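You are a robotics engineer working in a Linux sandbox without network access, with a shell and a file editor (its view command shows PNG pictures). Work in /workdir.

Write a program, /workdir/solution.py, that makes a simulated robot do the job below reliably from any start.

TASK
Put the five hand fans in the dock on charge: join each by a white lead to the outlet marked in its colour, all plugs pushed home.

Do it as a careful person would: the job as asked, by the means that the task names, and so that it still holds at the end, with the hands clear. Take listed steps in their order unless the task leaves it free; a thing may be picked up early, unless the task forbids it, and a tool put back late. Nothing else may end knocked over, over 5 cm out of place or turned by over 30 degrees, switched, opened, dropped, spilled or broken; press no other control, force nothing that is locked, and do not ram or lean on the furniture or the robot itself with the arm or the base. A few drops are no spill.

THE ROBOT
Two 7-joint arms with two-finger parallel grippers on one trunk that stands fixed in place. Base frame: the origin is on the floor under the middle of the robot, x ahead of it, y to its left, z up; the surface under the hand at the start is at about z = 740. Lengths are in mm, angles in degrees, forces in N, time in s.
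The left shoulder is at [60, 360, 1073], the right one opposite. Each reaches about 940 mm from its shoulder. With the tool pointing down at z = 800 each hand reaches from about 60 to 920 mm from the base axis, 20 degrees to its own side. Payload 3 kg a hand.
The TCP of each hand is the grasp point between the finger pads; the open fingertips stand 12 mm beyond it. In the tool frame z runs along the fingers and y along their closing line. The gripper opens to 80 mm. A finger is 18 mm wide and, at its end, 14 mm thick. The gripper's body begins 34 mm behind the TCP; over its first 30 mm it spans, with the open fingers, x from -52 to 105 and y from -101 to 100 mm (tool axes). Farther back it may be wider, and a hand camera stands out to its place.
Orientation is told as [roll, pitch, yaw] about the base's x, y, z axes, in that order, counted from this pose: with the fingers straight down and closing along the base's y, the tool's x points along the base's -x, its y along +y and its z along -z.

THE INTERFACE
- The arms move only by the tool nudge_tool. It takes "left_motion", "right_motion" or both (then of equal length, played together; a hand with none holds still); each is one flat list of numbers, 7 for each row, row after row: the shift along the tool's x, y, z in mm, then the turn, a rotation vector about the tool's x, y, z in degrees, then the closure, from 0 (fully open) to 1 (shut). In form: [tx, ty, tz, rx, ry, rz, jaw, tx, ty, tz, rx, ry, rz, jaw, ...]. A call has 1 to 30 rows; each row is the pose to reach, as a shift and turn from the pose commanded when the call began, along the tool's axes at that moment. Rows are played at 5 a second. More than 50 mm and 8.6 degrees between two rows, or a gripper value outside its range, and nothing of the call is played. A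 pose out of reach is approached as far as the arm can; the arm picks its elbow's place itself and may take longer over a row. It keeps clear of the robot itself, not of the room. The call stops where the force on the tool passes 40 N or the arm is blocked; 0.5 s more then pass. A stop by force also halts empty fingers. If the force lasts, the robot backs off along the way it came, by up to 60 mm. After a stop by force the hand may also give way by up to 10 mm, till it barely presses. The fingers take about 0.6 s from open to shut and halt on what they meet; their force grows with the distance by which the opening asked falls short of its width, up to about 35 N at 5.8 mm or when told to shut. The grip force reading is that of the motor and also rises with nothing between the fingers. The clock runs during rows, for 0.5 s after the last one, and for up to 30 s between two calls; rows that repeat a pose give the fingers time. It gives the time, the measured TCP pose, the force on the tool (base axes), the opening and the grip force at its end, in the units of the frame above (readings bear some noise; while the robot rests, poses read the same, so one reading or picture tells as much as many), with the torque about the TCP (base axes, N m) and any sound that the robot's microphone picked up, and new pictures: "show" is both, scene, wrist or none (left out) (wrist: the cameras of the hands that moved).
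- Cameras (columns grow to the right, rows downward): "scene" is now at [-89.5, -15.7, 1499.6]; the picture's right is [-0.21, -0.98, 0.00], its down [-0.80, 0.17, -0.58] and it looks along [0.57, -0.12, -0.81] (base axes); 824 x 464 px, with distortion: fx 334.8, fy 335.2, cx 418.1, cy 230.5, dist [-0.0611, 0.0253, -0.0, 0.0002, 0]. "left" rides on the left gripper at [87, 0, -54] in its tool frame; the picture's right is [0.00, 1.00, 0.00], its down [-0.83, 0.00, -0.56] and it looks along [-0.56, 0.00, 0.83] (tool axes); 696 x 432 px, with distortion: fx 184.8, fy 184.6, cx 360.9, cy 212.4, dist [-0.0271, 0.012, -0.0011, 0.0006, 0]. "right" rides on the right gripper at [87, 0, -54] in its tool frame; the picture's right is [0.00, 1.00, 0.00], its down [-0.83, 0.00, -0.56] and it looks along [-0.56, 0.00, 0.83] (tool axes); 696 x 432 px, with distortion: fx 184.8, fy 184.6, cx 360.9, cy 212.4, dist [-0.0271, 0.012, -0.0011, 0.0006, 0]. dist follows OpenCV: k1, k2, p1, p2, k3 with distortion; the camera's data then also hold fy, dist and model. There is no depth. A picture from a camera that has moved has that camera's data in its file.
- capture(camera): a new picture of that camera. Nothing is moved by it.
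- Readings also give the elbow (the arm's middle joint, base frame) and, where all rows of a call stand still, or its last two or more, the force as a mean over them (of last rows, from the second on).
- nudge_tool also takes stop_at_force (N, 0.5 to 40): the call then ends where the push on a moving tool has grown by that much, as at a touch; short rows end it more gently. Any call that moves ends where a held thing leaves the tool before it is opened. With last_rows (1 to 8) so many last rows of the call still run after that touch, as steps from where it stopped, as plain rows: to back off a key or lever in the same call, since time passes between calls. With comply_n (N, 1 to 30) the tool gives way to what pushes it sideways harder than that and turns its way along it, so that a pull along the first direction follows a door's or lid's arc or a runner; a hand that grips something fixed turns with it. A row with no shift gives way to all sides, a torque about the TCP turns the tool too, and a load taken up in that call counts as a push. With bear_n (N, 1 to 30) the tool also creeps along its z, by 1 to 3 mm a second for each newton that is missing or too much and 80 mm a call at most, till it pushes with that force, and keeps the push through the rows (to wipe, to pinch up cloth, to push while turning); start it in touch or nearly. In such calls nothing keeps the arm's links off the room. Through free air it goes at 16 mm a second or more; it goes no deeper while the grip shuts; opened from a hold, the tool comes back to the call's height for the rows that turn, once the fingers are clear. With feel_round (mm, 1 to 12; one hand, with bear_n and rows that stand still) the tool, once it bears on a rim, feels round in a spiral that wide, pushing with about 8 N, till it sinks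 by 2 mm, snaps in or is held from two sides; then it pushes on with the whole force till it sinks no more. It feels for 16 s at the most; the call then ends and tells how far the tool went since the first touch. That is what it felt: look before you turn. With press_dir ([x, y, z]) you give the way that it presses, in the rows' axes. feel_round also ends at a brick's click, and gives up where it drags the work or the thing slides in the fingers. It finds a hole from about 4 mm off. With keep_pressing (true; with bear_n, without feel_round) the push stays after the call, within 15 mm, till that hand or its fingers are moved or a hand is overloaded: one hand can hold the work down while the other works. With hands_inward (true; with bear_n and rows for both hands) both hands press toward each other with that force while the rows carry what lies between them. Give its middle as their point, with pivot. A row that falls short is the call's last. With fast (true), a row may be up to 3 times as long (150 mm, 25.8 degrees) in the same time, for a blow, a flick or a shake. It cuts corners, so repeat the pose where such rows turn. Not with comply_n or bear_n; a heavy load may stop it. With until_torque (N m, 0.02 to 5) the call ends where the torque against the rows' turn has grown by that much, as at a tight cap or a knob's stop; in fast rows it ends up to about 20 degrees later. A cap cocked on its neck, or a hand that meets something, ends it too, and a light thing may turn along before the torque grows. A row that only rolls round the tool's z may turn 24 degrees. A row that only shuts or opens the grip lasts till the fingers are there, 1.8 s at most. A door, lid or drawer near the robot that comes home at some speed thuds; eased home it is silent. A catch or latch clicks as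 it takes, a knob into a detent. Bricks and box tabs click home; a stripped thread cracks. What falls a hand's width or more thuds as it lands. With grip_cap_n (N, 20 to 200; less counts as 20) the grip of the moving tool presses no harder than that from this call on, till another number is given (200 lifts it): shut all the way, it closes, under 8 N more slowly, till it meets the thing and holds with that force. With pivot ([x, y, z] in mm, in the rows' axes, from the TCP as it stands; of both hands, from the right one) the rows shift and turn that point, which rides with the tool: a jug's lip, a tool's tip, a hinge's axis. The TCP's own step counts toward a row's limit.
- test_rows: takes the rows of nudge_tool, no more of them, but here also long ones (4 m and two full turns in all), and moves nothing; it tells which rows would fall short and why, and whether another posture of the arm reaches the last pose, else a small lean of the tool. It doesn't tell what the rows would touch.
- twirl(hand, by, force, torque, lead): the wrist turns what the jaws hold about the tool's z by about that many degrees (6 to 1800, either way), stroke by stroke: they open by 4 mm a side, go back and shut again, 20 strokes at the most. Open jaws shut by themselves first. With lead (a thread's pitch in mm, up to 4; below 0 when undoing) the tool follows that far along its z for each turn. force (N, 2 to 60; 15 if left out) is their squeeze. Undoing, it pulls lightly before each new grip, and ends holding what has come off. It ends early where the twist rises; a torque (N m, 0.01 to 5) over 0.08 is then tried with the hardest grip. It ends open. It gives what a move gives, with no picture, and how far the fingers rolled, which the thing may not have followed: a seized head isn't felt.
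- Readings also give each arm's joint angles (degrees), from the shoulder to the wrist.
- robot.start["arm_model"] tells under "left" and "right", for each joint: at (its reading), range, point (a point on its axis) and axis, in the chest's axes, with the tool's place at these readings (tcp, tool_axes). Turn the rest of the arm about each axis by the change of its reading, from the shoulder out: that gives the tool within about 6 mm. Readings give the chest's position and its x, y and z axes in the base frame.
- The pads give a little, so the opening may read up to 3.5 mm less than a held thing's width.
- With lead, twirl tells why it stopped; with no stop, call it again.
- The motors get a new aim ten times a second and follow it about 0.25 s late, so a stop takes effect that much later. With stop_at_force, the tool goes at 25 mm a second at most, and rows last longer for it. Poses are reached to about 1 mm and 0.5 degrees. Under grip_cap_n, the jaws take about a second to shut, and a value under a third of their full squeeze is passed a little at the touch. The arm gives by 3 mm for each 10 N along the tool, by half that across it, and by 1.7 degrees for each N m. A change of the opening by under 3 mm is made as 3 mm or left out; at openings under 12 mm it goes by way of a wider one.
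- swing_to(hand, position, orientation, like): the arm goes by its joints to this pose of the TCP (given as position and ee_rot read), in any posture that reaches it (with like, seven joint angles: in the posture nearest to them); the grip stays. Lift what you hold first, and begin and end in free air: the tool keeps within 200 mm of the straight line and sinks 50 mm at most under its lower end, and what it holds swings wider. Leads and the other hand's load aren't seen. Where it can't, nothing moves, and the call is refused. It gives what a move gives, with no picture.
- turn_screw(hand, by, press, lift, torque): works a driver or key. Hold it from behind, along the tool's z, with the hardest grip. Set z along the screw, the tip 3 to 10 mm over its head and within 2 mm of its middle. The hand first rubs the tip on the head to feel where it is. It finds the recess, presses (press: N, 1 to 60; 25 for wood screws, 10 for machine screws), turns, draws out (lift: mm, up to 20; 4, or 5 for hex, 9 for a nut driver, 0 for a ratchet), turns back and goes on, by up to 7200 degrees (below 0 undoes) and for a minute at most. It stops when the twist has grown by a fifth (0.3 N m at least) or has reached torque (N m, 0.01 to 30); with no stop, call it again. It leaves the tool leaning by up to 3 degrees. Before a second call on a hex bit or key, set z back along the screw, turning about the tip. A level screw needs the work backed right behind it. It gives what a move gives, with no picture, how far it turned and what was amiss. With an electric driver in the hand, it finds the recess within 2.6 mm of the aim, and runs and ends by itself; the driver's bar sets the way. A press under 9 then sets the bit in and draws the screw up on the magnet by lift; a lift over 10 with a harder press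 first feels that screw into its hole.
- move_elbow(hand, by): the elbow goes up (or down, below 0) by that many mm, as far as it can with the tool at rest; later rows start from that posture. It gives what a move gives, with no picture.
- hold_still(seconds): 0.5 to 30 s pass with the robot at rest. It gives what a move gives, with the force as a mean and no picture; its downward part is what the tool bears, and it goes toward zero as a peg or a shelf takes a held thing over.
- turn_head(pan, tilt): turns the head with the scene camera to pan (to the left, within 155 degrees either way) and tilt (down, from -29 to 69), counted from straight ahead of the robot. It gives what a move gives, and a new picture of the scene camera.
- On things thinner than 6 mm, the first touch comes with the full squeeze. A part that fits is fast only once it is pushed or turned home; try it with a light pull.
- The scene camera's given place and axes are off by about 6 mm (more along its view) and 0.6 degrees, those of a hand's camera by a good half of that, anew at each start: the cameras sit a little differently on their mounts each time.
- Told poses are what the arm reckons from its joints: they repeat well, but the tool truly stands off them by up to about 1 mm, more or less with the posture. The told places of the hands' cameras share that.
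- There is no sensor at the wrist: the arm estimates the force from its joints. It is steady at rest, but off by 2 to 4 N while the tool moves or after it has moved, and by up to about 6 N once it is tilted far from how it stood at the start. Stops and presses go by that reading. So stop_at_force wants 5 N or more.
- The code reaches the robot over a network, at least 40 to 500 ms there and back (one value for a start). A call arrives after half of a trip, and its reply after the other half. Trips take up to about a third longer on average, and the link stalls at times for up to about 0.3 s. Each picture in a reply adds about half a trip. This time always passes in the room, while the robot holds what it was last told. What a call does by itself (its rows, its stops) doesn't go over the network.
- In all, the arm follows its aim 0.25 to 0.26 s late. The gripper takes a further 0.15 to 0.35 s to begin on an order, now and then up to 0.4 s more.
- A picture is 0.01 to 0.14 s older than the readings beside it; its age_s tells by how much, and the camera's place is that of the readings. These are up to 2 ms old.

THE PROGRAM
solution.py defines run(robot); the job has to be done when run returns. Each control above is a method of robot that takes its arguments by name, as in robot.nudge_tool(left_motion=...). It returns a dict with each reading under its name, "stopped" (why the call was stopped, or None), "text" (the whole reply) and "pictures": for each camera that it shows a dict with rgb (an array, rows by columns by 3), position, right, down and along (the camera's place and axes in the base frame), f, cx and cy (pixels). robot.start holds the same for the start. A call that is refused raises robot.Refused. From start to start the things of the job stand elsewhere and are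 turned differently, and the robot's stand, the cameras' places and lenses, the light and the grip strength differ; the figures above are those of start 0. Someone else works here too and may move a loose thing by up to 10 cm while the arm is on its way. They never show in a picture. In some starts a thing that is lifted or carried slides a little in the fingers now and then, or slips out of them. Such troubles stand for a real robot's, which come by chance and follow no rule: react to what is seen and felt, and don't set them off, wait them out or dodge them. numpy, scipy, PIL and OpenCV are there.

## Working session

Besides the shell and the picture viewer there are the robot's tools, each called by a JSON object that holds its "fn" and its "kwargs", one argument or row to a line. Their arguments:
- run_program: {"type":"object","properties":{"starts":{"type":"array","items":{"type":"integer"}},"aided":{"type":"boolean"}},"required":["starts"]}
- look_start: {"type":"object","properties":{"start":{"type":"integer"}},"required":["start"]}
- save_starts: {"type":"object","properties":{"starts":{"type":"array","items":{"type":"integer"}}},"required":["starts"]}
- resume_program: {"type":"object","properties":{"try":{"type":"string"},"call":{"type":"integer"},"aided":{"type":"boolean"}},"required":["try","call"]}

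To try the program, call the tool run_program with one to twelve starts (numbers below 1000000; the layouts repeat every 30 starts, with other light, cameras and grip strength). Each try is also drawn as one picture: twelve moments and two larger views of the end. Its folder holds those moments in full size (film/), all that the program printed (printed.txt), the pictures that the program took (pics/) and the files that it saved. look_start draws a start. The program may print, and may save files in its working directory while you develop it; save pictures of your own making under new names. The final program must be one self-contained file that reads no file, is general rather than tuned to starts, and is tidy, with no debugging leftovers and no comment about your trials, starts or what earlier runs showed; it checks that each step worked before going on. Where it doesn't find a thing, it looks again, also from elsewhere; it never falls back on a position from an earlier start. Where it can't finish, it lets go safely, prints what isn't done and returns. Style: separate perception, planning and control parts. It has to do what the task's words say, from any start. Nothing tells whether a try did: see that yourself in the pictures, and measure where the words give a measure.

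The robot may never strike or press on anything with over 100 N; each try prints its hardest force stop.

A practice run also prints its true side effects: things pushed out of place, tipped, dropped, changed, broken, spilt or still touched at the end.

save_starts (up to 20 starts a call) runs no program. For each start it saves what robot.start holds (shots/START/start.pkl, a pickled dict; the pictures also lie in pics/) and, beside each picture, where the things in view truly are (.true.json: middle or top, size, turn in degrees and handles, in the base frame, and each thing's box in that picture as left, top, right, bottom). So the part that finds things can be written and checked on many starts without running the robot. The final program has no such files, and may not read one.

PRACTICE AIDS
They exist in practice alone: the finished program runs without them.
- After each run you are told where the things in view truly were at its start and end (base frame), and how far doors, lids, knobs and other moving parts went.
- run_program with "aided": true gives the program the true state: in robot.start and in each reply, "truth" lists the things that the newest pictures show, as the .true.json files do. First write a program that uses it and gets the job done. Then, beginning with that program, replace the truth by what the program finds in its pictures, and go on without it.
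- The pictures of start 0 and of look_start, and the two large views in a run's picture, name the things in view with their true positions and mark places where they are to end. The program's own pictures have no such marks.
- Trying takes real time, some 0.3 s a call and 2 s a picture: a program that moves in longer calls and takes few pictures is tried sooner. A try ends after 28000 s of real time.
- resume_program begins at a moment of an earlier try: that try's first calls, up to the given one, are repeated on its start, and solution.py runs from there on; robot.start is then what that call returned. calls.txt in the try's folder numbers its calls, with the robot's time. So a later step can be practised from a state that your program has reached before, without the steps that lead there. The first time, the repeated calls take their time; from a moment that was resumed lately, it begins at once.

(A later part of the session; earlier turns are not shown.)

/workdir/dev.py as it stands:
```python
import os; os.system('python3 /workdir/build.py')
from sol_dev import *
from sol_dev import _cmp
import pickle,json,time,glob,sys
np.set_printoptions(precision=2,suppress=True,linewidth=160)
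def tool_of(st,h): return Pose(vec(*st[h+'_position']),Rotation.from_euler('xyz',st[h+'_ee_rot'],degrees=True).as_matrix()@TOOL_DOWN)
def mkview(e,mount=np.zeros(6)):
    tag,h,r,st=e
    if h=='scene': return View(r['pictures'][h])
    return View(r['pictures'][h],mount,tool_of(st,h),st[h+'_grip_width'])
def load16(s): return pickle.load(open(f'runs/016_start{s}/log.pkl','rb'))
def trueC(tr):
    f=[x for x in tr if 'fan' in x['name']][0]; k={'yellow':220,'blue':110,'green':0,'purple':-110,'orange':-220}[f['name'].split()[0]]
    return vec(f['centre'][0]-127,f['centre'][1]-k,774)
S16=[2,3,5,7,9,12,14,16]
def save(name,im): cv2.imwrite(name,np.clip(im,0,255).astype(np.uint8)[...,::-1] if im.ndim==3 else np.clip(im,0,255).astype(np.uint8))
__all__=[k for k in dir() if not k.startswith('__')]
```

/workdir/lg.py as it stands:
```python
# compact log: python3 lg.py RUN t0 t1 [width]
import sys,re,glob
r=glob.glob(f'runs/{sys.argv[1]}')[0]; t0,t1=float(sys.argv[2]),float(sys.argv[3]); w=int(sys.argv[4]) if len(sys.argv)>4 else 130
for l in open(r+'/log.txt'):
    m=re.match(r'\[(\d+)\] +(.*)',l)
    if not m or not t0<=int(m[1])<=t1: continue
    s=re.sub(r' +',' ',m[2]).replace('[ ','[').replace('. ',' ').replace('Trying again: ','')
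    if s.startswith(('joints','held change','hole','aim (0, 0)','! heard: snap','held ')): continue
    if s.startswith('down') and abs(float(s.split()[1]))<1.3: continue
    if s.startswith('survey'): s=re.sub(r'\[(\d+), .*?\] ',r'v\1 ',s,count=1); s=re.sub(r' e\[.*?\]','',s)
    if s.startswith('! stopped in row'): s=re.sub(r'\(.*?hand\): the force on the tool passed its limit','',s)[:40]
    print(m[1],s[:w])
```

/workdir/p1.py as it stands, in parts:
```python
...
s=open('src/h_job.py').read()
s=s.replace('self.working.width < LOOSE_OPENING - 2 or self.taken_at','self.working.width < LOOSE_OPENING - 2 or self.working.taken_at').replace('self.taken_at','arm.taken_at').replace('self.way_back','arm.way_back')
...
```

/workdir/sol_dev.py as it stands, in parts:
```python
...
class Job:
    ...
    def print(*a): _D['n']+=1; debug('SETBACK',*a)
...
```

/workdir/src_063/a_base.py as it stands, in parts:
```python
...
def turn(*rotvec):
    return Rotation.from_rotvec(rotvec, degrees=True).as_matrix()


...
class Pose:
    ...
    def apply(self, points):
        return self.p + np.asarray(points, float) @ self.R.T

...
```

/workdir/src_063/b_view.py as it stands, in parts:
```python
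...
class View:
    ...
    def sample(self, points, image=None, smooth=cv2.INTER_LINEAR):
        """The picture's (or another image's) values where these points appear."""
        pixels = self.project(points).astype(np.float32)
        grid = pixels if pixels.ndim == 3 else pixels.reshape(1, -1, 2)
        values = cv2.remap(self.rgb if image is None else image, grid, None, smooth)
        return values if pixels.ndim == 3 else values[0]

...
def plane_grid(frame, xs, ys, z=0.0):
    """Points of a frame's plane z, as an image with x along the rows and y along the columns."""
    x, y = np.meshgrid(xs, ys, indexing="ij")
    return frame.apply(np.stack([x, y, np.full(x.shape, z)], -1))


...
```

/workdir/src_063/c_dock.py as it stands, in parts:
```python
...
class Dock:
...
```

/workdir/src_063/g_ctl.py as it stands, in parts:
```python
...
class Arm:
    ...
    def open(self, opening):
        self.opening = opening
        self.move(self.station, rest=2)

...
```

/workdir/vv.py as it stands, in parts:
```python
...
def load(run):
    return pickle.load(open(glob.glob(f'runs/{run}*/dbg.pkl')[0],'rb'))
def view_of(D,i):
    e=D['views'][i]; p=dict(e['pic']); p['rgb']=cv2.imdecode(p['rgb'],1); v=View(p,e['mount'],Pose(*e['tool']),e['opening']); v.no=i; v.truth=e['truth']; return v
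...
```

{"fn": "run_program", "kwargs": {
  "starts": [123,126,127,131,136,138,139,140,142,143,144,145],
  "aided": true
}}

```text
start 123: the program ran to its end; ended at 1149 s after 616 calls; force stops 0; side effects: none; picture: runs/063_start123/film.png
truly, at the start (base frame, mm): white lead middle [569.0, 341.0, 742.0]; large plug middle [580.0, 231.0, 744.0], turned -164.0 degrees; small plug middle [616.0, 241.0, 744.0], turned -164.0 degrees; white lead middle [506.0, 342.0, 742.0]; large plug middle [501.0, 232.0, 744.0], turned -172.0 degrees; small plug middle [539.0, 237.0, 744.0], turned -172.0 degrees; white lead middle [509.0, 6.0, 742.0]; large plug middle [496.0, 117.0, 744.0], turned -3.0 degrees; small plug middle [534.0, 115.0, 744.0], turned -3.0 degrees; white lead middle [618.0, -271.0, 742.0]; large plug middle [582.0, -166.0, 744.0], turned 9.0 degrees; small plug middle [619.0, -160.0, 744.0], turned 9.0 degrees; white lead middle [463.0, -270.0, 742.0]; large plug middle [504.0, -167.0, 744.0], turned -32.0 degrees; small plug middle [537.0, -187.0, 744.0], turned -32.0 degrees; yellow hand fan middle [747.0, 260.0, 769.0], turned -90.0 degrees
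truly, at the end (base frame, mm): white lead middle [667.0, 204.0, 809.0]; large plug middle [621.0, 85.0, 788.0], turned 90.0 degrees; small plug middle [737.0, 261.0, 794.0], turned 90.0 degrees; white lead middle [689.0, 188.0, 797.0]; large plug middle [621.0, 130.0, 788.0], turned 91.0 degrees; small plug middle [738.0, 150.0, 794.0], turned 92.0 degrees; white lead middle [694.0, 59.0, 810.0]; large plug middle [620.0, 40.0, 788.0], turned -90.0 degrees; small plug middle [737.0, 40.0, 794.0], turned 89.0 degrees; white lead middle [669.0, -125.0, 811.0]; large plug middle [620.0, -5.0, 788.0], turned 89.0 degrees; small plug middle [737.0, -180.0, 794.0], turned 90.0 degrees; white lead middle [691.0, -110.0, 803.0]; large plug middle [620.0, -50.0, 788.0], turned 91.0 degrees; small plug middle [737.0, -69.0, 794.0], turned 90.0 degrees
seated 10 setbacks 0

start 126: the program ran to its end; ended at 1426 s after 756 calls; force stops 2, the hardest at 40 N; side effects: none; picture: runs/063_start126/film.png
truly, at the start (base frame, mm): white lead middle [433.0, 317.0, 742.0]; large plug middle [421.0, 207.0, 744.0], turned -176.0 degrees; small plug middle [459.0, 209.0, 744.0], turned -176.0 degrees; white lead middle [325.0, 308.0, 742.0]; large plug middle [335.0, 198.0, 744.0], turned -165.0 degrees; small plug middle [372.0, 207.0, 744.0], turned -165.0 degrees; white lead middle [347.0, -8.0, 742.0]; large plug middle [351.0, 103.0, 744.0], turned -12.0 degrees; small plug middle [388.0, 95.0, 744.0], turned -12.0 degrees; white lead middle [414.0, -222.0, 742.0]; large plug middle [392.0, -113.0, 744.0], turned 1.0 degrees; small plug middle [430.0, -112.0, 744.0], turned 1.0 degrees; white lead middle [324.0, -283.0, 742.0]; large plug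 middle [336.0, -173.0, 744.0], turned -16.0 degrees; small plug middle [373.0, -183.0, 744.0], turned -16.0 degrees; orange hand fan middle [597.0, -180.0, 769.0], turned -90.0 degrees
truly, at the end (base frame, mm): white lead middle [517.0, 203.0, 809.0]; large plug middle [470.0, 85.0, 788.0], turned 90.0 degrees; small plug middle [588.0, 261.0, 794.0], turned 91.0 degrees; white lead middle [537.0, 188.0, 796.0]; large plug middle [470.0, 130.0, 788.0], turned 92.0 degrees; small plug middle [588.0, 150.0, 794.0], turned 91.0 degrees; white lead middle [554.0, -3.0, 798.0]; large plug middle [470.0, 40.0, 788.0], turned 90.0 degrees; small plug middle [588.0, 40.0, 794.0], turned 89.0 degrees; white lead middle [518.0, -121.0, 806.0]; large plug middle [470.0, -5.0, 788.0], turned 89.0 degrees; small plug middle [587.0, -180.0, 794.0], turned 89.0 degrees; white lead middle [540.0, -107.0, 796.0]; large plug middle [470.0, -50.0, 788.0], turned 90.0 degrees; small plug middle [586.0, -70.0, 794.0], turned 89.0 degrees
seated 10 setbacks 2

start 127: the program ran to its end; ended at 1334 s after 694 calls; force stops 0; side effects: none; picture: runs/063_start127/film.png
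truly, at the start (base frame, mm): white lead middle [513.0, 221.0, 742.0]; large plug middle [476.0, 120.0, 744.0], turned 163.0 degrees; small plug middle [512.0, 109.0, 744.0], turned 163.0 degrees; white lead middle [418.0, 218.0, 742.0]; large plug middle [399.0, 109.0, 744.0], turned 180.0 degrees; small plug middle [437.0, 109.0, 744.0], turned 180.0 degrees; white lead middle [421.0, -83.0, 742.0]; large plug middle [422.0, 28.0, 744.0], turned -10.0 degrees; small plug middle [459.0, 22.0, 744.0], turned -11.0 degrees; white lead middle [520.0, -389.0, 742.0]; large plug middle [480.0, -285.0, 744.0], turned 11.0 degrees; small plug middle [518.0, -278.0, 744.0], turned 11.0 degrees; white lead middle [420.0, -358.0, 742.0]; large plug middle [390.0, -251.0, 744.0], turned 6.0 degrees; small plug middle [428.0, -247.0, 744.0], turned 6.0 degrees; blue hand fan middle [647.0, 50.0, 769.0], turned -90.0 degrees
truly, at the end (base frame, mm): white lead middle [567.0, 104.0, 808.0]; large plug middle [521.0, -15.0, 788.0], turned 90.0 degrees; small plug middle [638.0, 160.0, 794.0], turned 91.0 degrees; white lead middle [586.0, 86.0, 796.0]; large plug middle [520.0, 30.0, 788.0], turned 91.0 degrees; small plug middle [637.0, 50.0, 794.0], turned 91.0 degrees; white lead middle [593.0, -40.0, 808.0]; large plug middle [521.0, -60.0, 788.0], turned -91.0 degrees; small plug middle [638.0, -61.0, 794.0], turned 90.0 degrees; white lead middle [608.0, -195.0, 818.0]; large plug middle [520.0, -105.0, 788.0], turned -90.0 degrees; small plug middle [637.0, -280.0, 794.0], turned 90.0 degrees; white lead middle [588.0, -209.0, 798.0]; large plug middle [520.0, -150.0, 788.0], turned 91.0 degrees; small plug middle [636.0, -170.0, 794.0], turned 89.0 degrees
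seated 10 setbacks 1

start 131: the program ran to its end; ended at 1554 s after 754 calls; force stops 0; side effects: none; picture: runs/063_start131/film.png
truly, at the start (base frame, mm): white lead middle [548.0, 311.0, 742.0]; large plug middle [523.0, 202.0, 744.0], turned -178.0 degrees; small plug middle [561.0, 202.0, 744.0], turned -178.0 degrees; white lead middle [445.0, 406.0, 742.0]; large plug middle [479.0, 300.0, 744.0], turned -152.0 degrees; small plug middle [513.0, 318.0, 744.0], turned -152.0 degrees; white lead middle [455.0, 22.0, 742.0]; large plug middle [441.0, 132.0, 744.0], turned -2.0 degrees; small plug middle [479.0, 131.0, 744.0], turned -2.0 degrees; white lead middle [528.0, -257.0, 742.0]; large plug middle [529.0, -146.0, 744.0], turned -9.0 degrees; small plug middle [566.0, -152.0, 744.0], turned -11.0 degrees; white lead middle [483.0, -325.0, 743.0]; large plug middle [447.0, -215.0, 744.0], turned 12.0 degrees; small plug middle [473.0, -221.0, 744.0], turned 19.0 degrees; orange hand fan middle [697.0, -180.0, 769.0], turned -90.0 degrees
truly, at the end (base frame, mm): white lead middle [652.0, 179.0, 804.0]; large plug middle [570.0, 85.0, 788.0], turned -90.0 degrees; small plug middle [687.0, 260.0, 794.0], turned 92.0 degrees; white lead middle [637.0, 187.0, 797.0]; large plug middle [570.0, 130.0, 788.0], turned 91.0 degrees; small plug middle [688.0, 149.0, 794.0], turned 91.0 degrees; white lead middle [649.0, -17.0, 809.0]; large plug middle [570.0, 40.0, 788.0], turned 90.0 degrees; small plug middle [688.0, 41.0, 794.0], turned 89.0 degrees; white lead middle [623.0, -128.0, 812.0]; large plug middle [571.0, -5.0, 788.0], turned 90.0 degrees; small plug middle [687.0, -180.0, 794.0], turned 90.0 degrees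; white lead middle [640.0, -109.0, 804.0]; large plug middle [569.0, -50.0, 788.0], turned 90.0 degrees; small plug middle [688.0, -70.0, 794.0], turned 89.0 degrees
seated 10 setbacks 1

start 136: the program ran to its end; ended at 1189 s after 691 calls; force stops 0; side effects: none; picture: runs/063_start136/film.png
truly, at the start (base frame, mm): white lead middle [564.0, 319.0, 742.0]; large plug middle [541.0, 210.0, 744.0], turned 178.0 degrees; small plug middle [579.0, 209.0, 744.0], turned 178.0 degrees; white lead middle [488.0, 363.0, 742.0]; large plug middle [435.0, 266.0, 744.0], turned 161.0 degrees; small plug middle [471.0, 253.0, 744.0], turned 161.0 degrees; white lead middle [457.0, -67.0, 742.0]; large plug middle [430.0, 40.0, 744.0], turned 4.0 degrees; small plug middle [468.0, 43.0, 744.0], turned 4.0 degrees; white lead middle [530.0, -262.0, 742.0]; large plug middle [528.0, -151.0, 744.0], turned -9.0 degrees; small plug middle [565.0, -156.0, 744.0], turned -9.0 degrees; white lead middle [473.0, -325.0, 742.0]; large plug middle [452.0, -216.0, 744.0], turned 1.0 degrees; small plug middle [490.0, -215.0, 744.0], turned 1.0 degrees; orange hand fan middle [697.0, -180.0, 769.0], turned -90.0 degrees
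truly, at the end (base frame, mm): white lead middle [658.0, 168.0, 822.0]; large plug middle [570.0, 85.0, 788.0], turned -90.0 degrees; small plug middle [688.0, 260.0, 794.0], turned 92.0 degrees; white lead middle [636.0, 188.0, 797.0]; large plug middle [569.0, 130.0, 788.0], turned 90.0 degrees; small plug middle [688.0, 151.0, 794.0], turned 92.0 degrees; white lead middle [649.0, -18.0, 809.0]; large plug middle [570.0, 40.0, 788.0], turned 89.0 degrees; small plug middle [688.0, 40.0, 794.0], turned 90.0 degrees; white lead middle [619.0, -121.0, 808.0]; large plug middle [570.0, -5.0, 788.0], turned 88.0 degrees; small plug middle [688.0, -180.0, 794.0], turned 89.0 degrees; white lead middle [651.0, -107.0, 797.0]; large plug middle [570.0, -50.0, 788.0], turned 90.0 degrees; small plug middle [688.0, -71.0, 794.0], turned 89.0 degrees
seated 10 setbacks 0

start 138: the program ran to its end; ended at 1511 s after 821 calls; force stops 0; side effects: none; picture: runs/063_start138/film.png
truly, at the start (base frame, mm): white lead middle [496.0, 287.0, 742.0]; large plug middle [485.0, 177.0, 744.0], turned -176.0 degrees; small plug middle [523.0, 179.0, 744.0], turned -176.0 degrees; white lead middle [416.0, 343.0, 742.0]; large plug middle [417.0, 232.0, 744.0], turned -170.0 degrees; small plug middle [454.0, 238.0, 744.0], turned -170.0 degrees; white lead middle [423.0, -119.0, 748.0]; large plug middle [415.0, -62.0, 744.0], turned 28.0 degrees; small plug middle [449.0, -44.0, 744.0], turned 28.0 degrees; white lead middle [505.0, -353.0, 742.0]; large plug middle [477.0, -245.0, 744.0], turned 4.0 degrees; small plug middle [515.0, -242.0, 744.0], turned 4.0 degrees; white lead middle [454.0, -291.0, 742.0]; large plug middle [422.0,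 -189.0, 744.0], turned 18.0 degrees; small plug middle [458.0, -177.0, 744.0], turned 18.0 degrees; yellow hand fan middle [647.0, 210.0, 769.0], turned -90.0 degrees
truly, at the end (base frame, mm): white lead middle [606.0, 119.0, 822.0]; large plug middle [520.0, 35.0, 788.0], turned -89.0 degrees; small plug middle [637.0, 210.0, 794.0], turned 91.0 degrees; white lead middle [597.0, 137.0, 796.0]; large plug middle [520.0, 80.0, 788.0], turned 90.0 degrees; small plug middle [638.0, 100.0, 794.0], turned 91.0 degrees; white lead middle [595.0, -53.0, 802.0]; large plug middle [520.0, -10.0, 788.0], turned 90.0 degrees; small plug middle [637.0, -11.0, 794.0], turned 89.0 degrees; white lead middle [571.0, -166.0, 797.0]; large plug middle [520.0, -55.0, 788.0], turned 90.0 degrees; small plug middle [637.0, -230.0, 794.0], turned 89.0 degrees; white lead middle [577.0, -162.0, 798.0]; large plug middle [520.0, -100.0, 788.0], turned 89.0 degrees; small plug middle [636.0, -120.0, 794.0], turned 90.0 degrees
seated 10 setbacks 3

start 139: the program ran to its end; ended at 1322 s after 676 calls; force stops 0; side effects: none; picture: runs/063_start139/film.png
truly, at the start (base frame, mm): white lead middle [533.0, 326.0, 742.0]; large plug middle [531.0, 216.0, 744.0], turned -171.0 degrees; small plug middle [568.0, 221.0, 744.0], turned -171.0 degrees; white lead middle [450.0, 249.0, 742.0]; large plug middle [438.0, 139.0, 744.0], turned -177.0 degrees; small plug middle [476.0, 141.0, 744.0], turned -177.0 degrees; white lead middle [477.0, -132.0, 742.0]; large plug middle [446.0, -51.0, 744.0], turned 21.0 degrees; small plug middle [482.0, -37.0, 744.0], turned 21.0 degrees; white lead middle [513.0, -336.0, 742.0]; large plug middle [528.0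, -226.0, 744.0], turned -18.0 degrees; small plug middle [565.0, -237.0, 744.0], turned -18.0 degrees; white lead middle [434.0, -312.0, 742.0]; large plug middle [445.0, -201.0, 745.0], turned -16.0 degrees; small plug middle [482.0, -211.0, 744.0], turned -16.0 degrees; orange hand fan middle [697.0, -230.0, 769.0], turned -90.0 degrees
truly, at the end (base frame, mm): white lead middle [617.0, 154.0, 810.0]; large plug middle [570.0, 35.0, 788.0], turned 92.0 degrees; small plug middle [688.0, 210.0, 794.0], turned 91.0 degrees; white lead middle [636.0, 138.0, 796.0]; large plug middle [569.0, 80.0, 788.0], turned 90.0 degrees; small plug middle [688.0, 100.0, 794.0], turned 91.0 degrees; white lead middle [646.0, 34.0, 790.0]; large plug middle [570.0, -10.0, 788.0], turned -90.0 degrees; small plug middle [687.0, -10.0, 794.0], turned 89.0 degrees; white lead middle [618.0, -176.0, 811.0]; large plug middle [570.0, -55.0, 788.0], turned 90.0 degrees; small plug middle [688.0, -230.0, 794.0], turned 89.0 degrees; white lead middle [639.0, -157.0, 798.0]; large plug middle [569.0, -100.0, 788.0], turned 89.0 degrees; small plug middle [687.0, -120.0, 794.0], turned 89.0 degrees
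seated 10 setbacks 2

start 140: the program ran to its end; ended at 1645 s after 869 calls; force stops 2, the hardest at 40 N; side effects: none; picture: runs/063_start140/film.png
truly, at the start (base frame, mm): white lead middle [484.0, 335.0, 742.0]; large plug middle [482.0, 224.0, 744.0], turned -171.0 degrees; small plug middle [520.0, 230.0, 744.0], turned -171.0 degrees; white lead middle [416.0, 320.0, 742.0]; large plug middle [405.0, 210.0, 744.0], turned -176.0 degrees; small plug middle [443.0, 213.0, 744.0], turned -176.0 degrees; white lead middle [403.0, -10.0, 742.0]; large plug middle [395.0, 101.0, 744.0], turned -6.0 degrees; small plug middle [433.0, 97.0, 744.0], turned -6.0 degrees; white lead middle [538.0, -341.0, 742.0]; large plug middle [479.0, -247.0, 744.0], turned 22.0 degrees; small plug middle [514.0, -233.0, 744.0], turned 22.0 degrees; white lead middle [446.0, -275.0, 742.0]; large plug middle [408.0, -171.0, 744.0], turned 10.0 degrees; small plug middle [445.0, -164.0, 744.0], turned 10.0 degrees; orange hand fan middle [647.0, -230.0, 769.0], turned -90.0 degrees
truly, at the end (base frame, mm): white lead middle [566.0, 154.0, 809.0]; large plug middle [520.0, 35.0, 788.0], turned 90.0 degrees; small plug middle [636.0, 209.0, 794.0], turned 92.0 degrees; white lead middle [585.0, 137.0, 796.0]; large plug middle [519.0, 80.0, 788.0], turned 90.0 degrees; small plug middle [638.0, 100.0, 794.0], turned 91.0 degrees; white lead middle [598.0, -54.0, 818.0]; large plug middle [521.0, -10.0, 788.0], turned 90.0 degrees; small plug middle [636.0, -11.0, 794.0], turned -90.0 degrees; white lead middle [570.0, -175.0, 810.0]; large plug middle [520.0, -55.0, 788.0], turned 90.0 degrees; small plug middle [638.0, -230.0, 794.0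], turned 89.0 degrees; white lead middle [592.0, -158.0, 799.0]; large plug middle [521.0, -100.0, 788.0], turned 90.0 degrees; small plug middle [636.0, -120.0, 794.0], turned 90.0 degrees
seated 10 setbacks 3

start 142: the program ran to its end; ended at 1249 s after 679 calls; force stops 0; side effects: none; picture: runs/063_start142/film.png
truly, at the start (base frame, mm): white lead middle [535.0, 239.0, 742.0]; large plug middle [524.0, 129.0, 744.0], turned -176.0 degrees; small plug middle [561.0, 131.0, 744.0], turned -176.0 degrees; white lead middle [439.0, 241.0, 742.0]; large plug middle [440.0, 130.0, 744.0], turned -170.0 degrees; small plug middle [478.0, 137.0, 744.0], turned -170.0 degrees; white lead middle [445.0, -145.0, 742.0]; large plug middle [471.0, -37.0, 744.0], turned -23.0 degrees; small plug middle [506.0, -52.0, 744.0], turned -23.0 degrees; white lead middle [553.0, -333.0, 742.0]; large plug middle [535.0, -222.0, 744.0], turned 1.0 degrees; small plug middle [572.0, -226.0, 744.0], turned -1.0 degrees; white lead middle [532.0, -402.0, 743.0]; large plug middle [454.0, -308.0, 744.0], turned 27.0 degrees; small plug middle [490.0, -319.0, 744.0], turned 55.0 degrees; yellow hand fan middle [697.0, 160.0, 769.0], turned -90.0 degrees
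truly, at the end (base frame, mm): white lead middle [617.0, 104.0, 809.0]; large plug middle [570.0, -15.0, 788.0], turned 90.0 degrees; small plug middle [688.0, 160.0, 794.0], turned 91.0 degrees; white lead middle [635.0, 87.0, 796.0]; large plug middle [570.0, 30.0, 788.0], turned 91.0 degrees; small plug middle [688.0, 50.0, 794.0], turned 91.0 degrees; white lead middle [646.0, -118.0, 808.0]; large plug middle [570.0, -60.0, 788.0], turned 90.0 degrees; small plug middle [686.0, -60.0, 794.0], turned 90.0 degrees; white lead middle [657.0, -195.0, 817.0]; large plug middle [570.0, -105.0, 788.0], turned -90.0 degrees; small plug middle [687.0, -280.0, 794.0], turned 90.0 degrees; white lead middle [638.0, -207.0, 799.0]; large plug middle [569.0, -150.0, 788.0], turned 90.0 degrees; small plug middle [686.0, -170.0, 794.0], turned 90.0 degrees
seated 10 setbacks 1

start 143: the program ran to its end; ended at 1192 s after 626 calls; force stops 0; side effects: none; picture: runs/063_start143/film.png
truly, at the start (base frame, mm): white lead middle [560.0, 231.0, 742.0]; large plug middle [526.0, 126.0, 744.0], turned 172.0 degrees; small plug middle [564.0, 121.0, 744.0], turned 172.0 degrees; white lead middle [448.0, 167.0, 742.0]; large plug middle [456.0, 56.0, 744.0], turned -166.0 degrees; small plug middle [493.0, 65.0, 744.0], turned -166.0 degrees; white lead middle [469.0, -167.0, 742.0]; large plug middle [461.0, -56.0, 744.0], turned -6.0 degrees; small plug middle [499.0, -60.0, 744.0], turned -6.0 degrees; white lead middle [561.0, -421.0, 742.0]; large plug middle [538.0, -312.0, 744.0], turned 2.0 degrees; small plug middle [576.0, -311.0, 744.0], turned 2.0 degrees; white lead middle [540.0, -479.0, 743.0]; large plug middle [475.0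, -390.0, 744.0], turned 28.0 degrees; small plug middle [507.0, -373.0, 744.0], turned 23.0 degrees; yellow hand fan middle [697.0, 110.0, 769.0], turned -90.0 degrees
truly, at the end (base frame, mm): white lead middle [649.0, 32.0, 804.0]; large plug middle [570.0, -65.0, 788.0], turned -90.0 degrees; small plug middle [688.0, 109.0, 794.0], turned 91.0 degrees; white lead middle [640.0, 37.0, 797.0]; large plug middle [570.0, -20.0, 788.0], turned 90.0 degrees; small plug middle [688.0, 0.0, 794.0], turned 91.0 degrees; white lead middle [648.0, -168.0, 808.0]; large plug middle [570.0, -110.0, 788.0], turned 89.0 degrees; small plug middle [687.0, -110.0, 794.0], turned 90.0 degrees; white lead middle [658.0, -245.0, 817.0]; large plug middle [571.0, -155.0, 788.0], turned -89.0 degrees; small plug middle [688.0, -330.0, 794.0], turned 90.0 degrees; white lead middle [642.0, -256.0, 798.0]; large plug middle [570.0, -200.0, 788.0], turned 90.0 degrees; small plug middle [687.0, -220.0, 794.0], turned 89.0 degrees
seated 10 setbacks 1

start 144: the program ran to its end; ended at 1152 s after 581 calls; force stops 0; side effects: none; picture: runs/063_start144/film.png
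truly, at the start (base frame, mm): white lead middle [577.0, 367.0, 742.0]; large plug middle [529.0, 267.0, 744.0], turned 164.0 degrees; small plug middle [565.0, 257.0, 744.0], turned 164.0 degrees; white lead middle [468.0, 317.0, 742.0]; large plug middle [441.0, 210.0, 744.0], turned 176.0 degrees; small plug middle [478.0, 207.0, 744.0], turned 176.0 degrees; white lead middle [425.0, -71.0, 742.0]; large plug middle [467.0, 32.0, 744.0], turned -32.0 degrees; small plug middle [500.0, 12.0, 744.0], turned -32.0 degrees; white lead middle [574.0, -246.0, 742.0]; large plug middle [538.0, -144.0, 744.0], turned 16.0 degrees; small plug middle [575.0, -133.0, 744.0], turned 16.0 degrees; white lead middle [483.0, -285.0, 742.0]; large plug middle [451.0, -179.0, 744.0], turned 7.0 degrees; small plug middle [488.0, -174.0, 744.0], turned 7.0 degrees; orange hand fan middle [697.0, -180.0, 769.0], turned -90.0 degrees
truly, at the end (base frame, mm): white lead middle [669.0, 159.0, 810.0]; large plug middle [571.0, 85.0, 788.0], turned -90.0 degrees; small plug middle [688.0, 260.0, 794.0], turned 92.0 degrees; white lead middle [640.0, 186.0, 795.0]; large plug middle [570.0, 129.0, 788.0], turned 90.0 degrees; small plug middle [688.0, 149.0, 794.0], turned 91.0 degrees; white lead middle [640.0, -6.0, 808.0]; large plug middle [570.0, 40.0, 788.0], turned 89.0 degrees; small plug middle [687.0, 40.0, 794.0], turned 89.0 degrees; white lead middle [656.0, -86.0, 821.0]; large plug middle [570.0, -5.0, 788.0], turned -90.0 degrees; small plug middle [687.0, -180.0, 794.0], turned 90.0 degrees; white lead middle [638.0, -107.0, 798.0]; large plug middle [569.0, -50.0, 788.0], turned 90.0 degrees; small plug middle [687.0, -70.0, 794.0], turned 90.0 degrees
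seated 10 setbacks 0

start 145: the program ran to its end; ended at 1098 s after 625 calls; force stops 0; side effects: none; picture: runs/063_start145/film.png
truly, at the start (base frame, mm): white lead middle [579.0, 254.0, 742.0]; large plug middle [536.0, 152.0, 744.0], turned 167.0 degrees; small plug middle [573.0, 143.0, 744.0], turned 167.0 degrees; white lead middle [444.0, 282.0, 742.0]; large plug middle [446.0, 172.0, 744.0], turned -169.0 degrees; small plug middle [483.0, 178.0, 744.0], turned -169.0 degrees; white lead middle [426.0, -138.0, 742.0]; large plug middle [466.0, -34.0, 744.0], turned -31.0 degrees; small plug middle [499.0, -54.0, 744.0], turned -31.0 degrees; white lead middle [549.0, -385.0, 742.0]; large plug middle [533.0, -275.0, 744.0], turned -1.0 degrees; small plug middle [571.0, -276.0, 744.0], turned -1.0 degrees; white lead middle [462.0, -378.0, 742.0]; large plug middle [452.0, -267.0, 744.0], turned -5.0 degrees; small plug middle [490.0, -270.0, 744.0], turned -5.0 degrees; yellow hand fan middle [697.0, 160.0, 769.0], turned -90.0 degrees
truly, at the end (base frame, mm): white lead middle [668.0, 66.0, 809.0]; large plug middle [571.0, -15.0, 790.0], turned -90.0 degrees; small plug middle [687.0, 160.0, 794.0], turned 90.0 degrees; white lead middle [636.0, 87.0, 797.0]; large plug middle [569.0, 30.0, 788.0], turned 91.0 degrees; small plug middle [686.0, 50.0, 794.0], turned 91.0 degrees; white lead middle [648.0, -119.0, 809.0]; large plug middle [570.0, -60.0, 788.0], turned 90.0 degrees; small plug middle [688.0, -60.0, 794.0], turned 89.0 degrees; white lead middle [658.0, -195.0, 818.0]; large plug middle [571.0, -105.0, 788.0], turned -90.0 degrees; small plug middle [687.0, -280.0, 794.0], turned 90.0 degrees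; white lead middle [637.0, -208.0, 799.0]; large plug middle [569.0, -150.0, 788.0], turned 90.0 degrees; small plug middle [687.0, -171.0, 794.0], turned 90.0 degrees
seated 10 setbacks 1
```

```bash
cd /workdir && grep -n -E "FAN|aim|push|heard|lean |SETBACK|stands|final|sweep" runs/063_start145/log.txt | cut -c1-150 | tail -60; grep -h "lifted" runs/063_*/log.txt | awk '{print $3,$4,$5}' | sort -n | awk 'NR<=8 || NR%12==0'
```

```text
4:[69] FAN 2 -170.0
20:[167] aim (0.5, 0.0, 0)
22:[173] push [-0.3  0.7 -3.4] [-1.8 -0.7 -1.2] False 11.9
23:[176]    ! heard: snap
24:[176] push [-0.5  0.7 -6.9] [-7.3 -1.6 24.6] True 11.9
31:[196] SETBACK Trying again: the large plug isn't in sight.
60:[337] aim (0.5, 0.0, 0)
61:[342] push [-0.7  0.3 -4.3] [0.5 2.2 1. ] False 16.2
62:[346]    ! heard: snap
63:[346] push [-1.1  0.5 -8.8] [ 1.1  0.1 -1.6] True 16.2
65:[350] FAN 1 -170.0
76:[413] aim (0.5, 0.0, 0)
78:[419] push [ 0.  -0.5 -3.5] [-2.4  0.1  0.1] False 11.9
79:[422]    ! heard: snap
80:[422] push [-0.4 -0.6 -6.7] [-7.5  2.3 23.6] True 11.9
100:[495] aim (0.5, 0.0, 0)
101:[500] push [ 0.4  0.1 -4.4] [-1.1 -0.7 -0.3] False 16.2
102:[503]    ! heard: snap
103:[503] push [ 0.6  0.2 -9.1] [-0.5 -1.4  0.3] True 16.2
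105:[507] FAN 3 -170.0
116:[565] aim (0.5, 0.0, 0)
118:[571]    ! heard: snap
119:[571] push [ 0.   0.4 -4.3] [-1.8  1.2 -1. ] True 11.9
120:[575] push [-0.5 -0.2 -7.1] [-1.9  0.   2.9] True 11.9
140:[645] aim (0.5, 0.0, 0)
141:[650] push [-0.7  0.4 -3.9] [-2.5  0.8  0.7] False 16.2
142:[653]    ! heard: snap
143:[653] push [-0.6 -0.1 -8. ] [-0.5  0.3  0.9] True 16.2
145:[658] FAN 0 -170.0
163:[776] aim (0.5, 0.0, 0)
165:[782] push [ 0.1 -0.4 -3. ] [-1.6  1.   2.1] False 11.9
166:[786]    ! heard: snap
167:[786] push [-0. -0. -7.] [-7.2  1.3 24.6] True 11.9
186:[855] aim (0.5, 0.0, 0)
187:[859] push [-0.3  0.4 -1.8] [-2.6  0.   1.2] False 16.2
188:[862] push [ 1.1 -0.5 -2.2] [-1.7  0.1 -0.2] False 16.2
189:[863] aim (2.0, 0.0, 1)
190:[868]    ! heard: snap
191:[868] push [ 0.7 -0.5 -9.2] [-2.4 -1.4 -7.2] True 16.2
193:[874] FAN 4 -170.0
211:[988] aim (0.5, 0.0, 0)
213:[994] push [ 0.   0.4 -3.3] [-1.1  0.3  0.4] False 11.9
214:[998]    ! heard: snap
215:[998] push [-0.4  0.5 -7.3] [-7.3  0.8 25.9] True 11.9
234:[1065] aim (0.5, 0.0, 0)
235:[1070]    ! heard: snap
236:[1070] push [ 1.   0.6 -7.1] [-2.3  2.  -8.2] True 16.2
237:[1073] push [ 0.6  0.5 -8.7] [-4.9 -2.7 18.9] True 16.2
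239:[1094] final 141
0.4 -0.14 0.3
0.55 -0.23 0.48
0.6 0.19 0.31
0.64 -0.02 0.28
0.64 0.01 0.32
0.65 -0.05 0.46
0.65 -0.09 0.29
0.65 -0.11 0.3
0.67 0.07 0.29
0.71 0.16 0.3
0.74 0.01 0.76
0.79 0.15 0.67
0.84 -0.25 0.39
0.89 0.11 0.72
0.94 -0.31 0.25
0.96 -0.25 0.67
```

```bash
cd /workdir && for s in 123 126 127 131 136 138 139 140 142 143 144 145; do echo "== $s"; grep -E "SETBACK|\] roll |\] haul |stopped" runs/063_start$s/log.txt | cut -c1-140; done; ls runs/063_start145 runs/063_start145/film | head -40
```

```text
== 123
== 126
[374]    ! stopped in row 5 (left hand): the force on the tool passed its limit at 40 N (the readings are from after the stop); the commande
[632] SETBACK Trying again: the large plug isn't in sight.
[704] SETBACK Trying again: the fingers didn't shut cleanly on the large plug.
[952] haul 10.0 0.52 [417.9 290.2 753.5] -0.9 [347.4 145.4 744.8] 90.0
[976]    ! stopped in row 5 (left hand): the force on the tool passed its limit at 40 N (the readings are from after the stop); the commande
[1016] haul 10.0 1.41 [357.2 172.9 753.5] 45.27 [347.6 370.4 744.8] -0.0
== 127
[192] SETBACK Trying again: the small plug isn't in sight.
== 131
[247] SETBACK Trying again: the large plug isn't in sight.
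[310] haul 10.0 0.61 [504.1   0.9 767.3] -5.47 [ 456.5 -109.5  744. ] -60.0
[683] haul 10.0 4.93 [ 481.8 -248.8  751.5] -71.28 [ 466.4 -154.5  743.2] -75.0
[1423] roll -85 [2.9 0.  0. ]
== 136
[652] roll -85 [-18.3   0.    0. ]
== 138
[438] SETBACK Trying again: the large plug isn't in sight.
[1162] roll -85 [18.8  0.   0. ]
[1210] roll 85 [15.1  0.   0. ]
[1312] SETBACK Trying again: the large plug isn't in sight.
[1355] haul 50.0 9.46 [564.6 -38.8 867.3] 48.02 [ 446.6 -145.3  744.2] -105.0
[1367] SETBACK Trying again: the fingers missed the cord.
[1388] roll -85 [26.9  0.   0. ]
== 139
[774] SETBACK Trying again: the large plug isn't in sight.
[1201] SETBACK Trying again: the large plug isn't in sight.
== 140
[184]    ! stopped in row 7 (right hand): the force on the tool passed its limit at 40 N (the readings are from after the stop); the command
[187]    ! stopped in row 5 (right hand): the force on the tool passed its limit at 40 N (the readings are from after the stop); the command
[199] SETBACK Trying again: the small plug didn't go into its hole.
[474] SETBACK Trying again: the small plug isn't in sight.
[1202] SETBACK Trying again: the large plug isn't in sight.
== 142
[237] SETBACK Trying again: the large plug isn't in sight.
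== 143
[428] SETBACK Trying again: the large plug isn't in sight.
== 144
== 145
[196] SETBACK Trying again: the large plug isn't in sight.
[249] haul 10.0 0.73 [ 491.6 -159.9  764. ] 11.62 [ 444.8 -195.5  744.1] 45.0
runs/063_start145:
calls.txt
dbg.pkl
film
film.png
log.txt
pics
printed.txt
solution.py

runs/063_start145/film:
00_0s.png
01_30s.png
02_69s.png
03_122s.png
04_173s.png
05_255s.png
06_357s.png
07_507s.png
08_711s.png
09_833s.png
10_976s.png
11_1098s.png
```

```bash
cd /workdir && cat > st10.py <<'E'
import pickle,glob,re,sys,numpy as np
rows=[]
for f in sorted(glob.glob('runs/05[3-9]_*/dbg.pkl')+glob.glob('runs/06[3-9]_*/dbg.pkl')):
    try: D=pickle.load(open(f,'rb'))
    except Exception: continue
    log=open(f.replace('dbg.pkl','log.txt')).read().splitlines()
    for i,l in enumerate(log):
        m=re.match(r'\[\d+\] after (\d+)',l)
        if m and ' push ' in log[i-1] and 'True' in log[i-1]:
            v=D['views'][int(m[1])]; big=float(log[i-1].split()[-1])>14
            if not v['truth']: continue
            tp=v['tool'][0]; best=None
            for w in D['views'][int(m[1]):int(m[1])+8]:
                c=[t for t in w['truth'] or [] if ('large' if big else 'small') in str(t.get('name',t.get('kind','')))]
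                for t in c:
                    p=np.array(t.get('middle',t.get('position')))
                    if 780<p[2]<803 and abs(p[1]-tp[1])<12: best=p
                if best is not None: break
            if best is not None: rows.append((big,best[2],f[5:17],log[i-1]))
for big in (True,False):
    r=sorted([x for x in rows if x[0]==big],key=lambda x:-x[1]); print(len(r),np.percentile([x[1] for x in r],[0,5,50,95,100]))
    for x in r[:8]: print(x[1:])
E
python3 - <<'E'
import pickle
D=pickle.load(open('/workdir/runs/063_start145/dbg.pkl','rb')); print(D['views'][-1]['truth'][:3])
E
python3 st10.py
```

```text
[{'name': 'white lead', 'centre': [668.0, 66.0, 809.0], 'corners': [[703.0, 160.0, 819.0], [688.0, 161.0, 829.0], [572.0, -15.0, 812.0], [573.0, -15.0, 820.0]], 'top_z': 840.0}, {'name': 'large plug', 'centre': [571.0, -15.0, 790.0], 'size': [17.0, 9.0, 46.0], 'yaw': -90.0, 'tilt': 3, 'foot_top_z': [766.0, 813.0]}, {'name': 'small plug', 'centre': [687.0, 160.0, 794.0], 'size': [13.0, 8.0, 40.0], 'yaw': 90.0, 'tilt': 0, 'foot_top_z': [773.0, 814.0]}]Traceback (most recent call last):
  File "/workdir/st10.py", line 17, in <module>
    if 780<p[2]<803 and abs(p[1]-tp[1])<12: best=p
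           ~^^^
IndexError: too many indices for array: array is 0-dimensional, but 1 were indexed
```

```bash
cd /workdir && sed -i "s/t.get('middle',t.get('position'))/t['centre']+[t.get('tilt',0)]/; s/rows.append((big,best\[2\],/rows.append((big,best[2],best[3],/" st10.py && python3 st10.py
```

```text
198 [788. 788. 788. 788. 790.]
(np.float64(790.0), np.float64(3.0), '063_start145', '[868] push [ 0.7 -0.5 -9.2] [-2.4 -1.4 -7.2] True 16.2')
(np.float64(789.0), np.float64(2.0), '058_start134', '[1225] push [ 0.4 -0.1 -8.3] [ 2.1  0.2 -8.3] True 16.3')
(np.float64(788.0), np.float64(0.0), '053_start0/d', '[293] push [ 0.3  0.2 -8.7] [-0.5  2.2  2.6] True 16.4')
(np.float64(788.0), np.float64(1.0), '053_start0/d', '[551] push [-0.2  0.2 -8.9] [ 4.3  0.4 -0.6] True 16.4')
(np.float64(788.0), np.float64(3.0), '053_start0/d', '[825] push [ 0.1  0.4 -8.5] [-1.8  2.3  2.7] True 16.1')
(np.float64(788.0), np.float64(1.0), '053_start0/d', '[1022] push [ 0.  -0.4 -8.7] [ 1.4  6.5 24.6] True 16.4')
(np.float64(788.0), np.float64(1.0), '053_start18/', '[377] push [-0.7 -0.1 -8.9] [-5.   3.7 -0.6] True 16.1')
(np.float64(788.0), np.float64(4.0), '053_start18/', '[558] push [ 0.2  0.1 -9.1] [-1.8  1.7  1.9] True 16.1')
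200 [794. 794. 794. 794. 797.]
(np.float64(797.0), np.float64(2.0), '056_start86/', '[1458] push [ 0.7  0.8 -5.4] [ 2.8  0.  -1. ] True 12.3')
(np.float64(796.0), np.float64(5.0), '054_start15/', '[526] push [-0.   0.2 -5.2] [2.2 1.3 3.1] True 12.2')
(np.float64(795.0), np.float64(4.0), '053_start0/d', '[1217] push [-0.3 -0.4 -5.3] [0.6 1.2 0.3] True 12.1')
(np.float64(795.0), np.float64(9.0), '057_start77/', '[735] push [-0.4  0.1 -6.4] [-0.9  2.4  2.6] True 12.3')
(np.float64(794.0), np.float64(4.0), '053_start0/d', '[213] push [-0.3  0.1 -7. ] [-1.9  0.9  4.1] True 12.4')
(np.float64(794.0), np.float64(1.0), '053_start0/d', '[421] push [ 0.8 -1.  -7.2] [0.  1.1 3.8] True 12.1')
(np.float64(794.0), np.float64(1.0), '053_start0/d', '[737] push [-0.1  0.1 -6.6] [-0.1  2.7  4.6] True 12.1')
(np.float64(794.0), np.float64(4.0), '053_start0/d', '[909] push [ 0.7 -0.5 -6.8] [-0.2  2.3  0.5] True 12.1')
```

```bash
cd /workdir && python3 lg.py 056_start86 1435 1465 170; echo; python3 lg.py 054_start15 505 532 170; echo;  python3 lg.py 053_start0 1200 1222 170; echo; python3 lg.py 057_start77 715 740 170; echo; python3 lg.py 058_start134 1210 1230 170; python3 - <<'E'
import pickle,numpy as np
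for r in ('056_start86','054_start15','053_start0','057_start77','058_start134'):
    D=pickle.load(open(f'/workdir/runs/{r}/dbg.pkl','rb')); last={}
    for v in D['views'][-40:]:
        for t in v['truth'] or []:
            if 'plug' in t['name'] and t['centre'][2]>780: last[(t['name'][0],round(t['centre'][1]/15))]=(t['centre'],t.get('tilt'))
    print(r,[(k[0],v) for k,v in last.items() if v[0][2] not in (788,794)])
E
grep -n -B1 -A1 "snap" runs/063_start145/calls.txt | head -20
```

```text
1439 push [-0.2 -0.5 -0.7] [-0.6 1 -0.7] False 12.1
1440 aim (1.5, 0, 0)
1445 push [-0.2 0.5 -0.6] [-0.5 -0.5 1.1] False 12.1
1446 aim (-1.5, 0, 0)
1450 push [-0.4 0.1 -0.4] [-1.6 -0.8 0.4] False 12.1
1451 aim (3.0, 0, 3)
1456 push [-0.2 -0.1 -2.9] [0.5 0.4 -0.9] False 12.1
1458 push [0.7 0.8 -5.4] [2.8 0 -1 ] True 12.3
1463 after 164

507 push [-0.3 -0.2 -0.7] [-0.3 2.8 1.3] False 12.2
508 aim (1.5, 0, 0)
513 push [-1.2 -0.5 -0.9] [-0.1 1.4 3.4] False 12.2
514 aim (-1.5, 0, 0)
519 push [0.1 0.5 -3.1] [1.3 2 1.8] False 12.2
522 push [0.6 0.4 -5.2] [2.5 1.7 1.6] False 12.2
522 lean 0
526 push [-0 0.2 -5.2] [2.2 1.3 3.1] True 12.2
530 after 65

1204 aim (0, 0, 0)
1209 push [0.2 -0.6 -0.4] [-0.1 1.5 3.7] False 12.1
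1210 aim (1.5, 0, 0)
1215 push [0.1 -0 -2 ] [0.1 2.1 1.9] False 12.1
1217 push [-0.3 -0.4 -5.3] [0.6 1.2 0.3] True 12.1
1222 after 154

718 push [0.4 -0.7 1.6] [-2.7 1.7 2.2] False 12.1
719 aim (-0.5, 0.25, 0)
723 push [-0.5 -0.4 -0.8] [-2 1.8 3.6] False 12.1
726 push [0.4 0.2 -0.7] [0.9 1.9 1.9] False 12.1
727 aim (1.0, 0.75, 0)
732 push [-0.2 -0.5 -3.8] [-1.4 1.3 -0.7] False 12.1
735 push [-0.4 0.1 -6.4] [-0.9 2.4 2.6] True 12.3
739 after 107

1219 aim (0.5, 0.0, 0)
1225 push [0.4 -0.1 -8.3] [2.1 0.2 -8.3] True 16.3
1230 after 129
056_start86 [('l', ([419.0, 130.0, 789.0], 4)), ('l', ([418.0, 87.0, 789.0], 9)), ('s', ([536.0, 154.0, 799.0], 3))]
054_start15 [('s', ([636.0, 92.0, 796.0], 6))]
053_start0 [('s', ([638.0, -282.0, 795.0], 4))]
057_start77 [('s', ([537.0, -67.0, 795.0], 9))]
058_start134 [('l', ([521.0, -55.0, 789.0], 2))]
```

```bash
cd /workdir && cat >> st10.py <<'E'
for big in (True,False):
    d=np.array([(-float(re.findall(r'-?[\d.]+',x[4])[3]),x[1],float(re.findall(r'-?[\d.]+',x[4])[6])) for x in rows if x[0]==big])
    print(big,np.sort(d[:,0])[:30], np.percentile(d[:,0],[25,50,75,95,100])); print(' pull',np.sort(d[:,2])[:12])
E
python3 st10.py | tail -8; python3 lg.py 063_start140 160 200 190; python3 lg.py 063_start126 366 380 200;  python3 lg.py 063_start126 968 980 200
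```

```text
(np.float64(794.0), np.float64(1.0), '053_start0/d', '[737] push [-0.1  0.1 -6.6] [-0.1  2.7  4.6] True 12.1')
(np.float64(794.0), np.float64(4.0), '053_start0/d', '[909] push [ 0.7 -0.5 -6.8] [-0.2  2.3  0.5] True 12.1')
True [7.5 7.7 7.9 8.  8.  8.  8.1 8.1 8.1 8.1 8.1 8.2 8.2 8.2 8.2 8.2 8.3 8.3
 8.3 8.4 8.4 8.4 8.4 8.4 8.4 8.4 8.4 8.5 8.5 8.5] [ 8.7   9.    9.3  10.76 13.4 ]
 pull [-8.3 -7.2 -3.2 -2.3 -1.9 -1.8 -1.6 -1.6 -1.4 -1.4 -1.3 -1.3]
False [5.  5.2 5.3 5.4 5.6 5.7 6.  6.1 6.2 6.2 6.2 6.2 6.2 6.3 6.3 6.3 6.4 6.4
 6.4 6.4 6.4 6.5 6.5 6.5 6.5 6.5 6.5 6.6 6.6 6.6] [ 6.8  7.   7.4  7.9 10.5]
 pull [-6.5 -2.7 -2.6 -2.2 -1.8 -1.  -0.9 -0.9 -0.7 -0.6 -0.6 -0.6]
168 aim (0.5, 0.0, 0)
169 lifted 0.88 -0.28 0.25
175 push [0.1 -0.3 -1.4] [2.1 -0.5 -0.5] False 12.1
179 push [3.6 -0.3 -4.6] [1.4 -0.1 -1.4] False 12.1
179 lean 8
184 ! stopped in row 7  at 40 N (the reading
184 push [0.6 0.8 -7.6] [0.7 -0.8 0.6] False 12.1
184 lean 4
187 ! stopped in row 5  at 40 N (the reading
187 push [0.8 0.3 -7.8] [4.9 2 10 ] False 12.1
187 lean 0
191 push [3.5 0.3 -9.8] [3.4 -2.8 18.8] False 12.1
199 after 27
199 SETBACK the small plug didn't go into its hole.
369 close 50 s[372 208 745.] h-75 r0 p-0 s0.88 e[0.5 -0.2 -0.5] tilt90
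374 ! stopped in row 5  at 40 N (the reading
376 grip 12.0
376 transfer 0 4 [-130 143 -34.]
976 ! stopped in row 5  at 40 N (the reading
980 grip 2.2
```

```bash
cd /workdir && grep -H -B1 -A2 -E "lifted 0\.[0-5]" runs/063_*/log.txt | cut -c1-140; cat > t3.py <<'E'
from vv import *
import re
ims=[]
for f in sorted(glob.glob('runs/063_*/log.txt')):
    D=None
    for l in open(f):
        m=re.match(r'\[(\d+)\]   lifted ([\d.]+) (-?[\d.]+)',l)
        if m and (float(m[2])<0.66 or float(m[3])<-0.24):
            D=D or load(f[5:17]); i=min(range(len(D['views'])),key=lambda i:abs(D['views'][i]['t']-int(m[1])-.3)); v=view_of(D,i)
            d=[s['dock'] for s in D['surveys'] if D['views'][s['views'][-1]]['hand']==D['views'][i]['hand']][0]; dock=Dock(Pose(d[0],d[1]),d[2],d[3],d[4])
            hole=min(dock.sockets,key=lambda s:np.linalg.norm(s-v.tool.p))
            up=Pose(Pose(hole,dock.frame.R).apply((-64.5,0,0)),dock.frame.R@turn(0,-90,0))
            im=v.sample(plane_grid(up,np.arange(18,-10,-.125),np.arange(12,-12,-.125))).clip(0,255).astype(np.uint8)
            for z in range(-5,18,5): cv2.putText(im,str(z),(0,int((18-z)*8)+4),0,.4,(255,0,0))
            cv2.putText(im,f[14:17]+' '+m[2]+' '+m[3],(25,215),0,.5,(255,255,255)); ims.append(im)
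ims=ims[:20]; ims+=[ims[0]*0]*(-len(ims)%10); save('v/m.png',np.vstack([np.hstack(ims[i:i+10]) for i in range(0,len(ims),10)]))
E
python3 t3.py
```

```text
runs/063_start123/log.txt-[182] aim (0.5, 0.0, 0)
runs/063_start123/log.txt:[183]   lifted 0.4 -0.14 0.3
runs/063_start123/log.txt-[188] push [ 0.5  0.6 -2.1] [ 2.4 -2.5 -1.4] False 12.4
runs/063_start123/log.txt-[192]    ! heard: snap
--
runs/063_start140/log.txt-[806] aim (0.5, 0.0, 0)
runs/063_start140/log.txt:[807]   lifted 0.55 -0.23 0.48
runs/063_start140/log.txt-[813] push [-0.  -0.2 -2.5] [1.  1.7 2.9] False 12.1
runs/063_start140/log.txt-[817]    ! heard: snap
```

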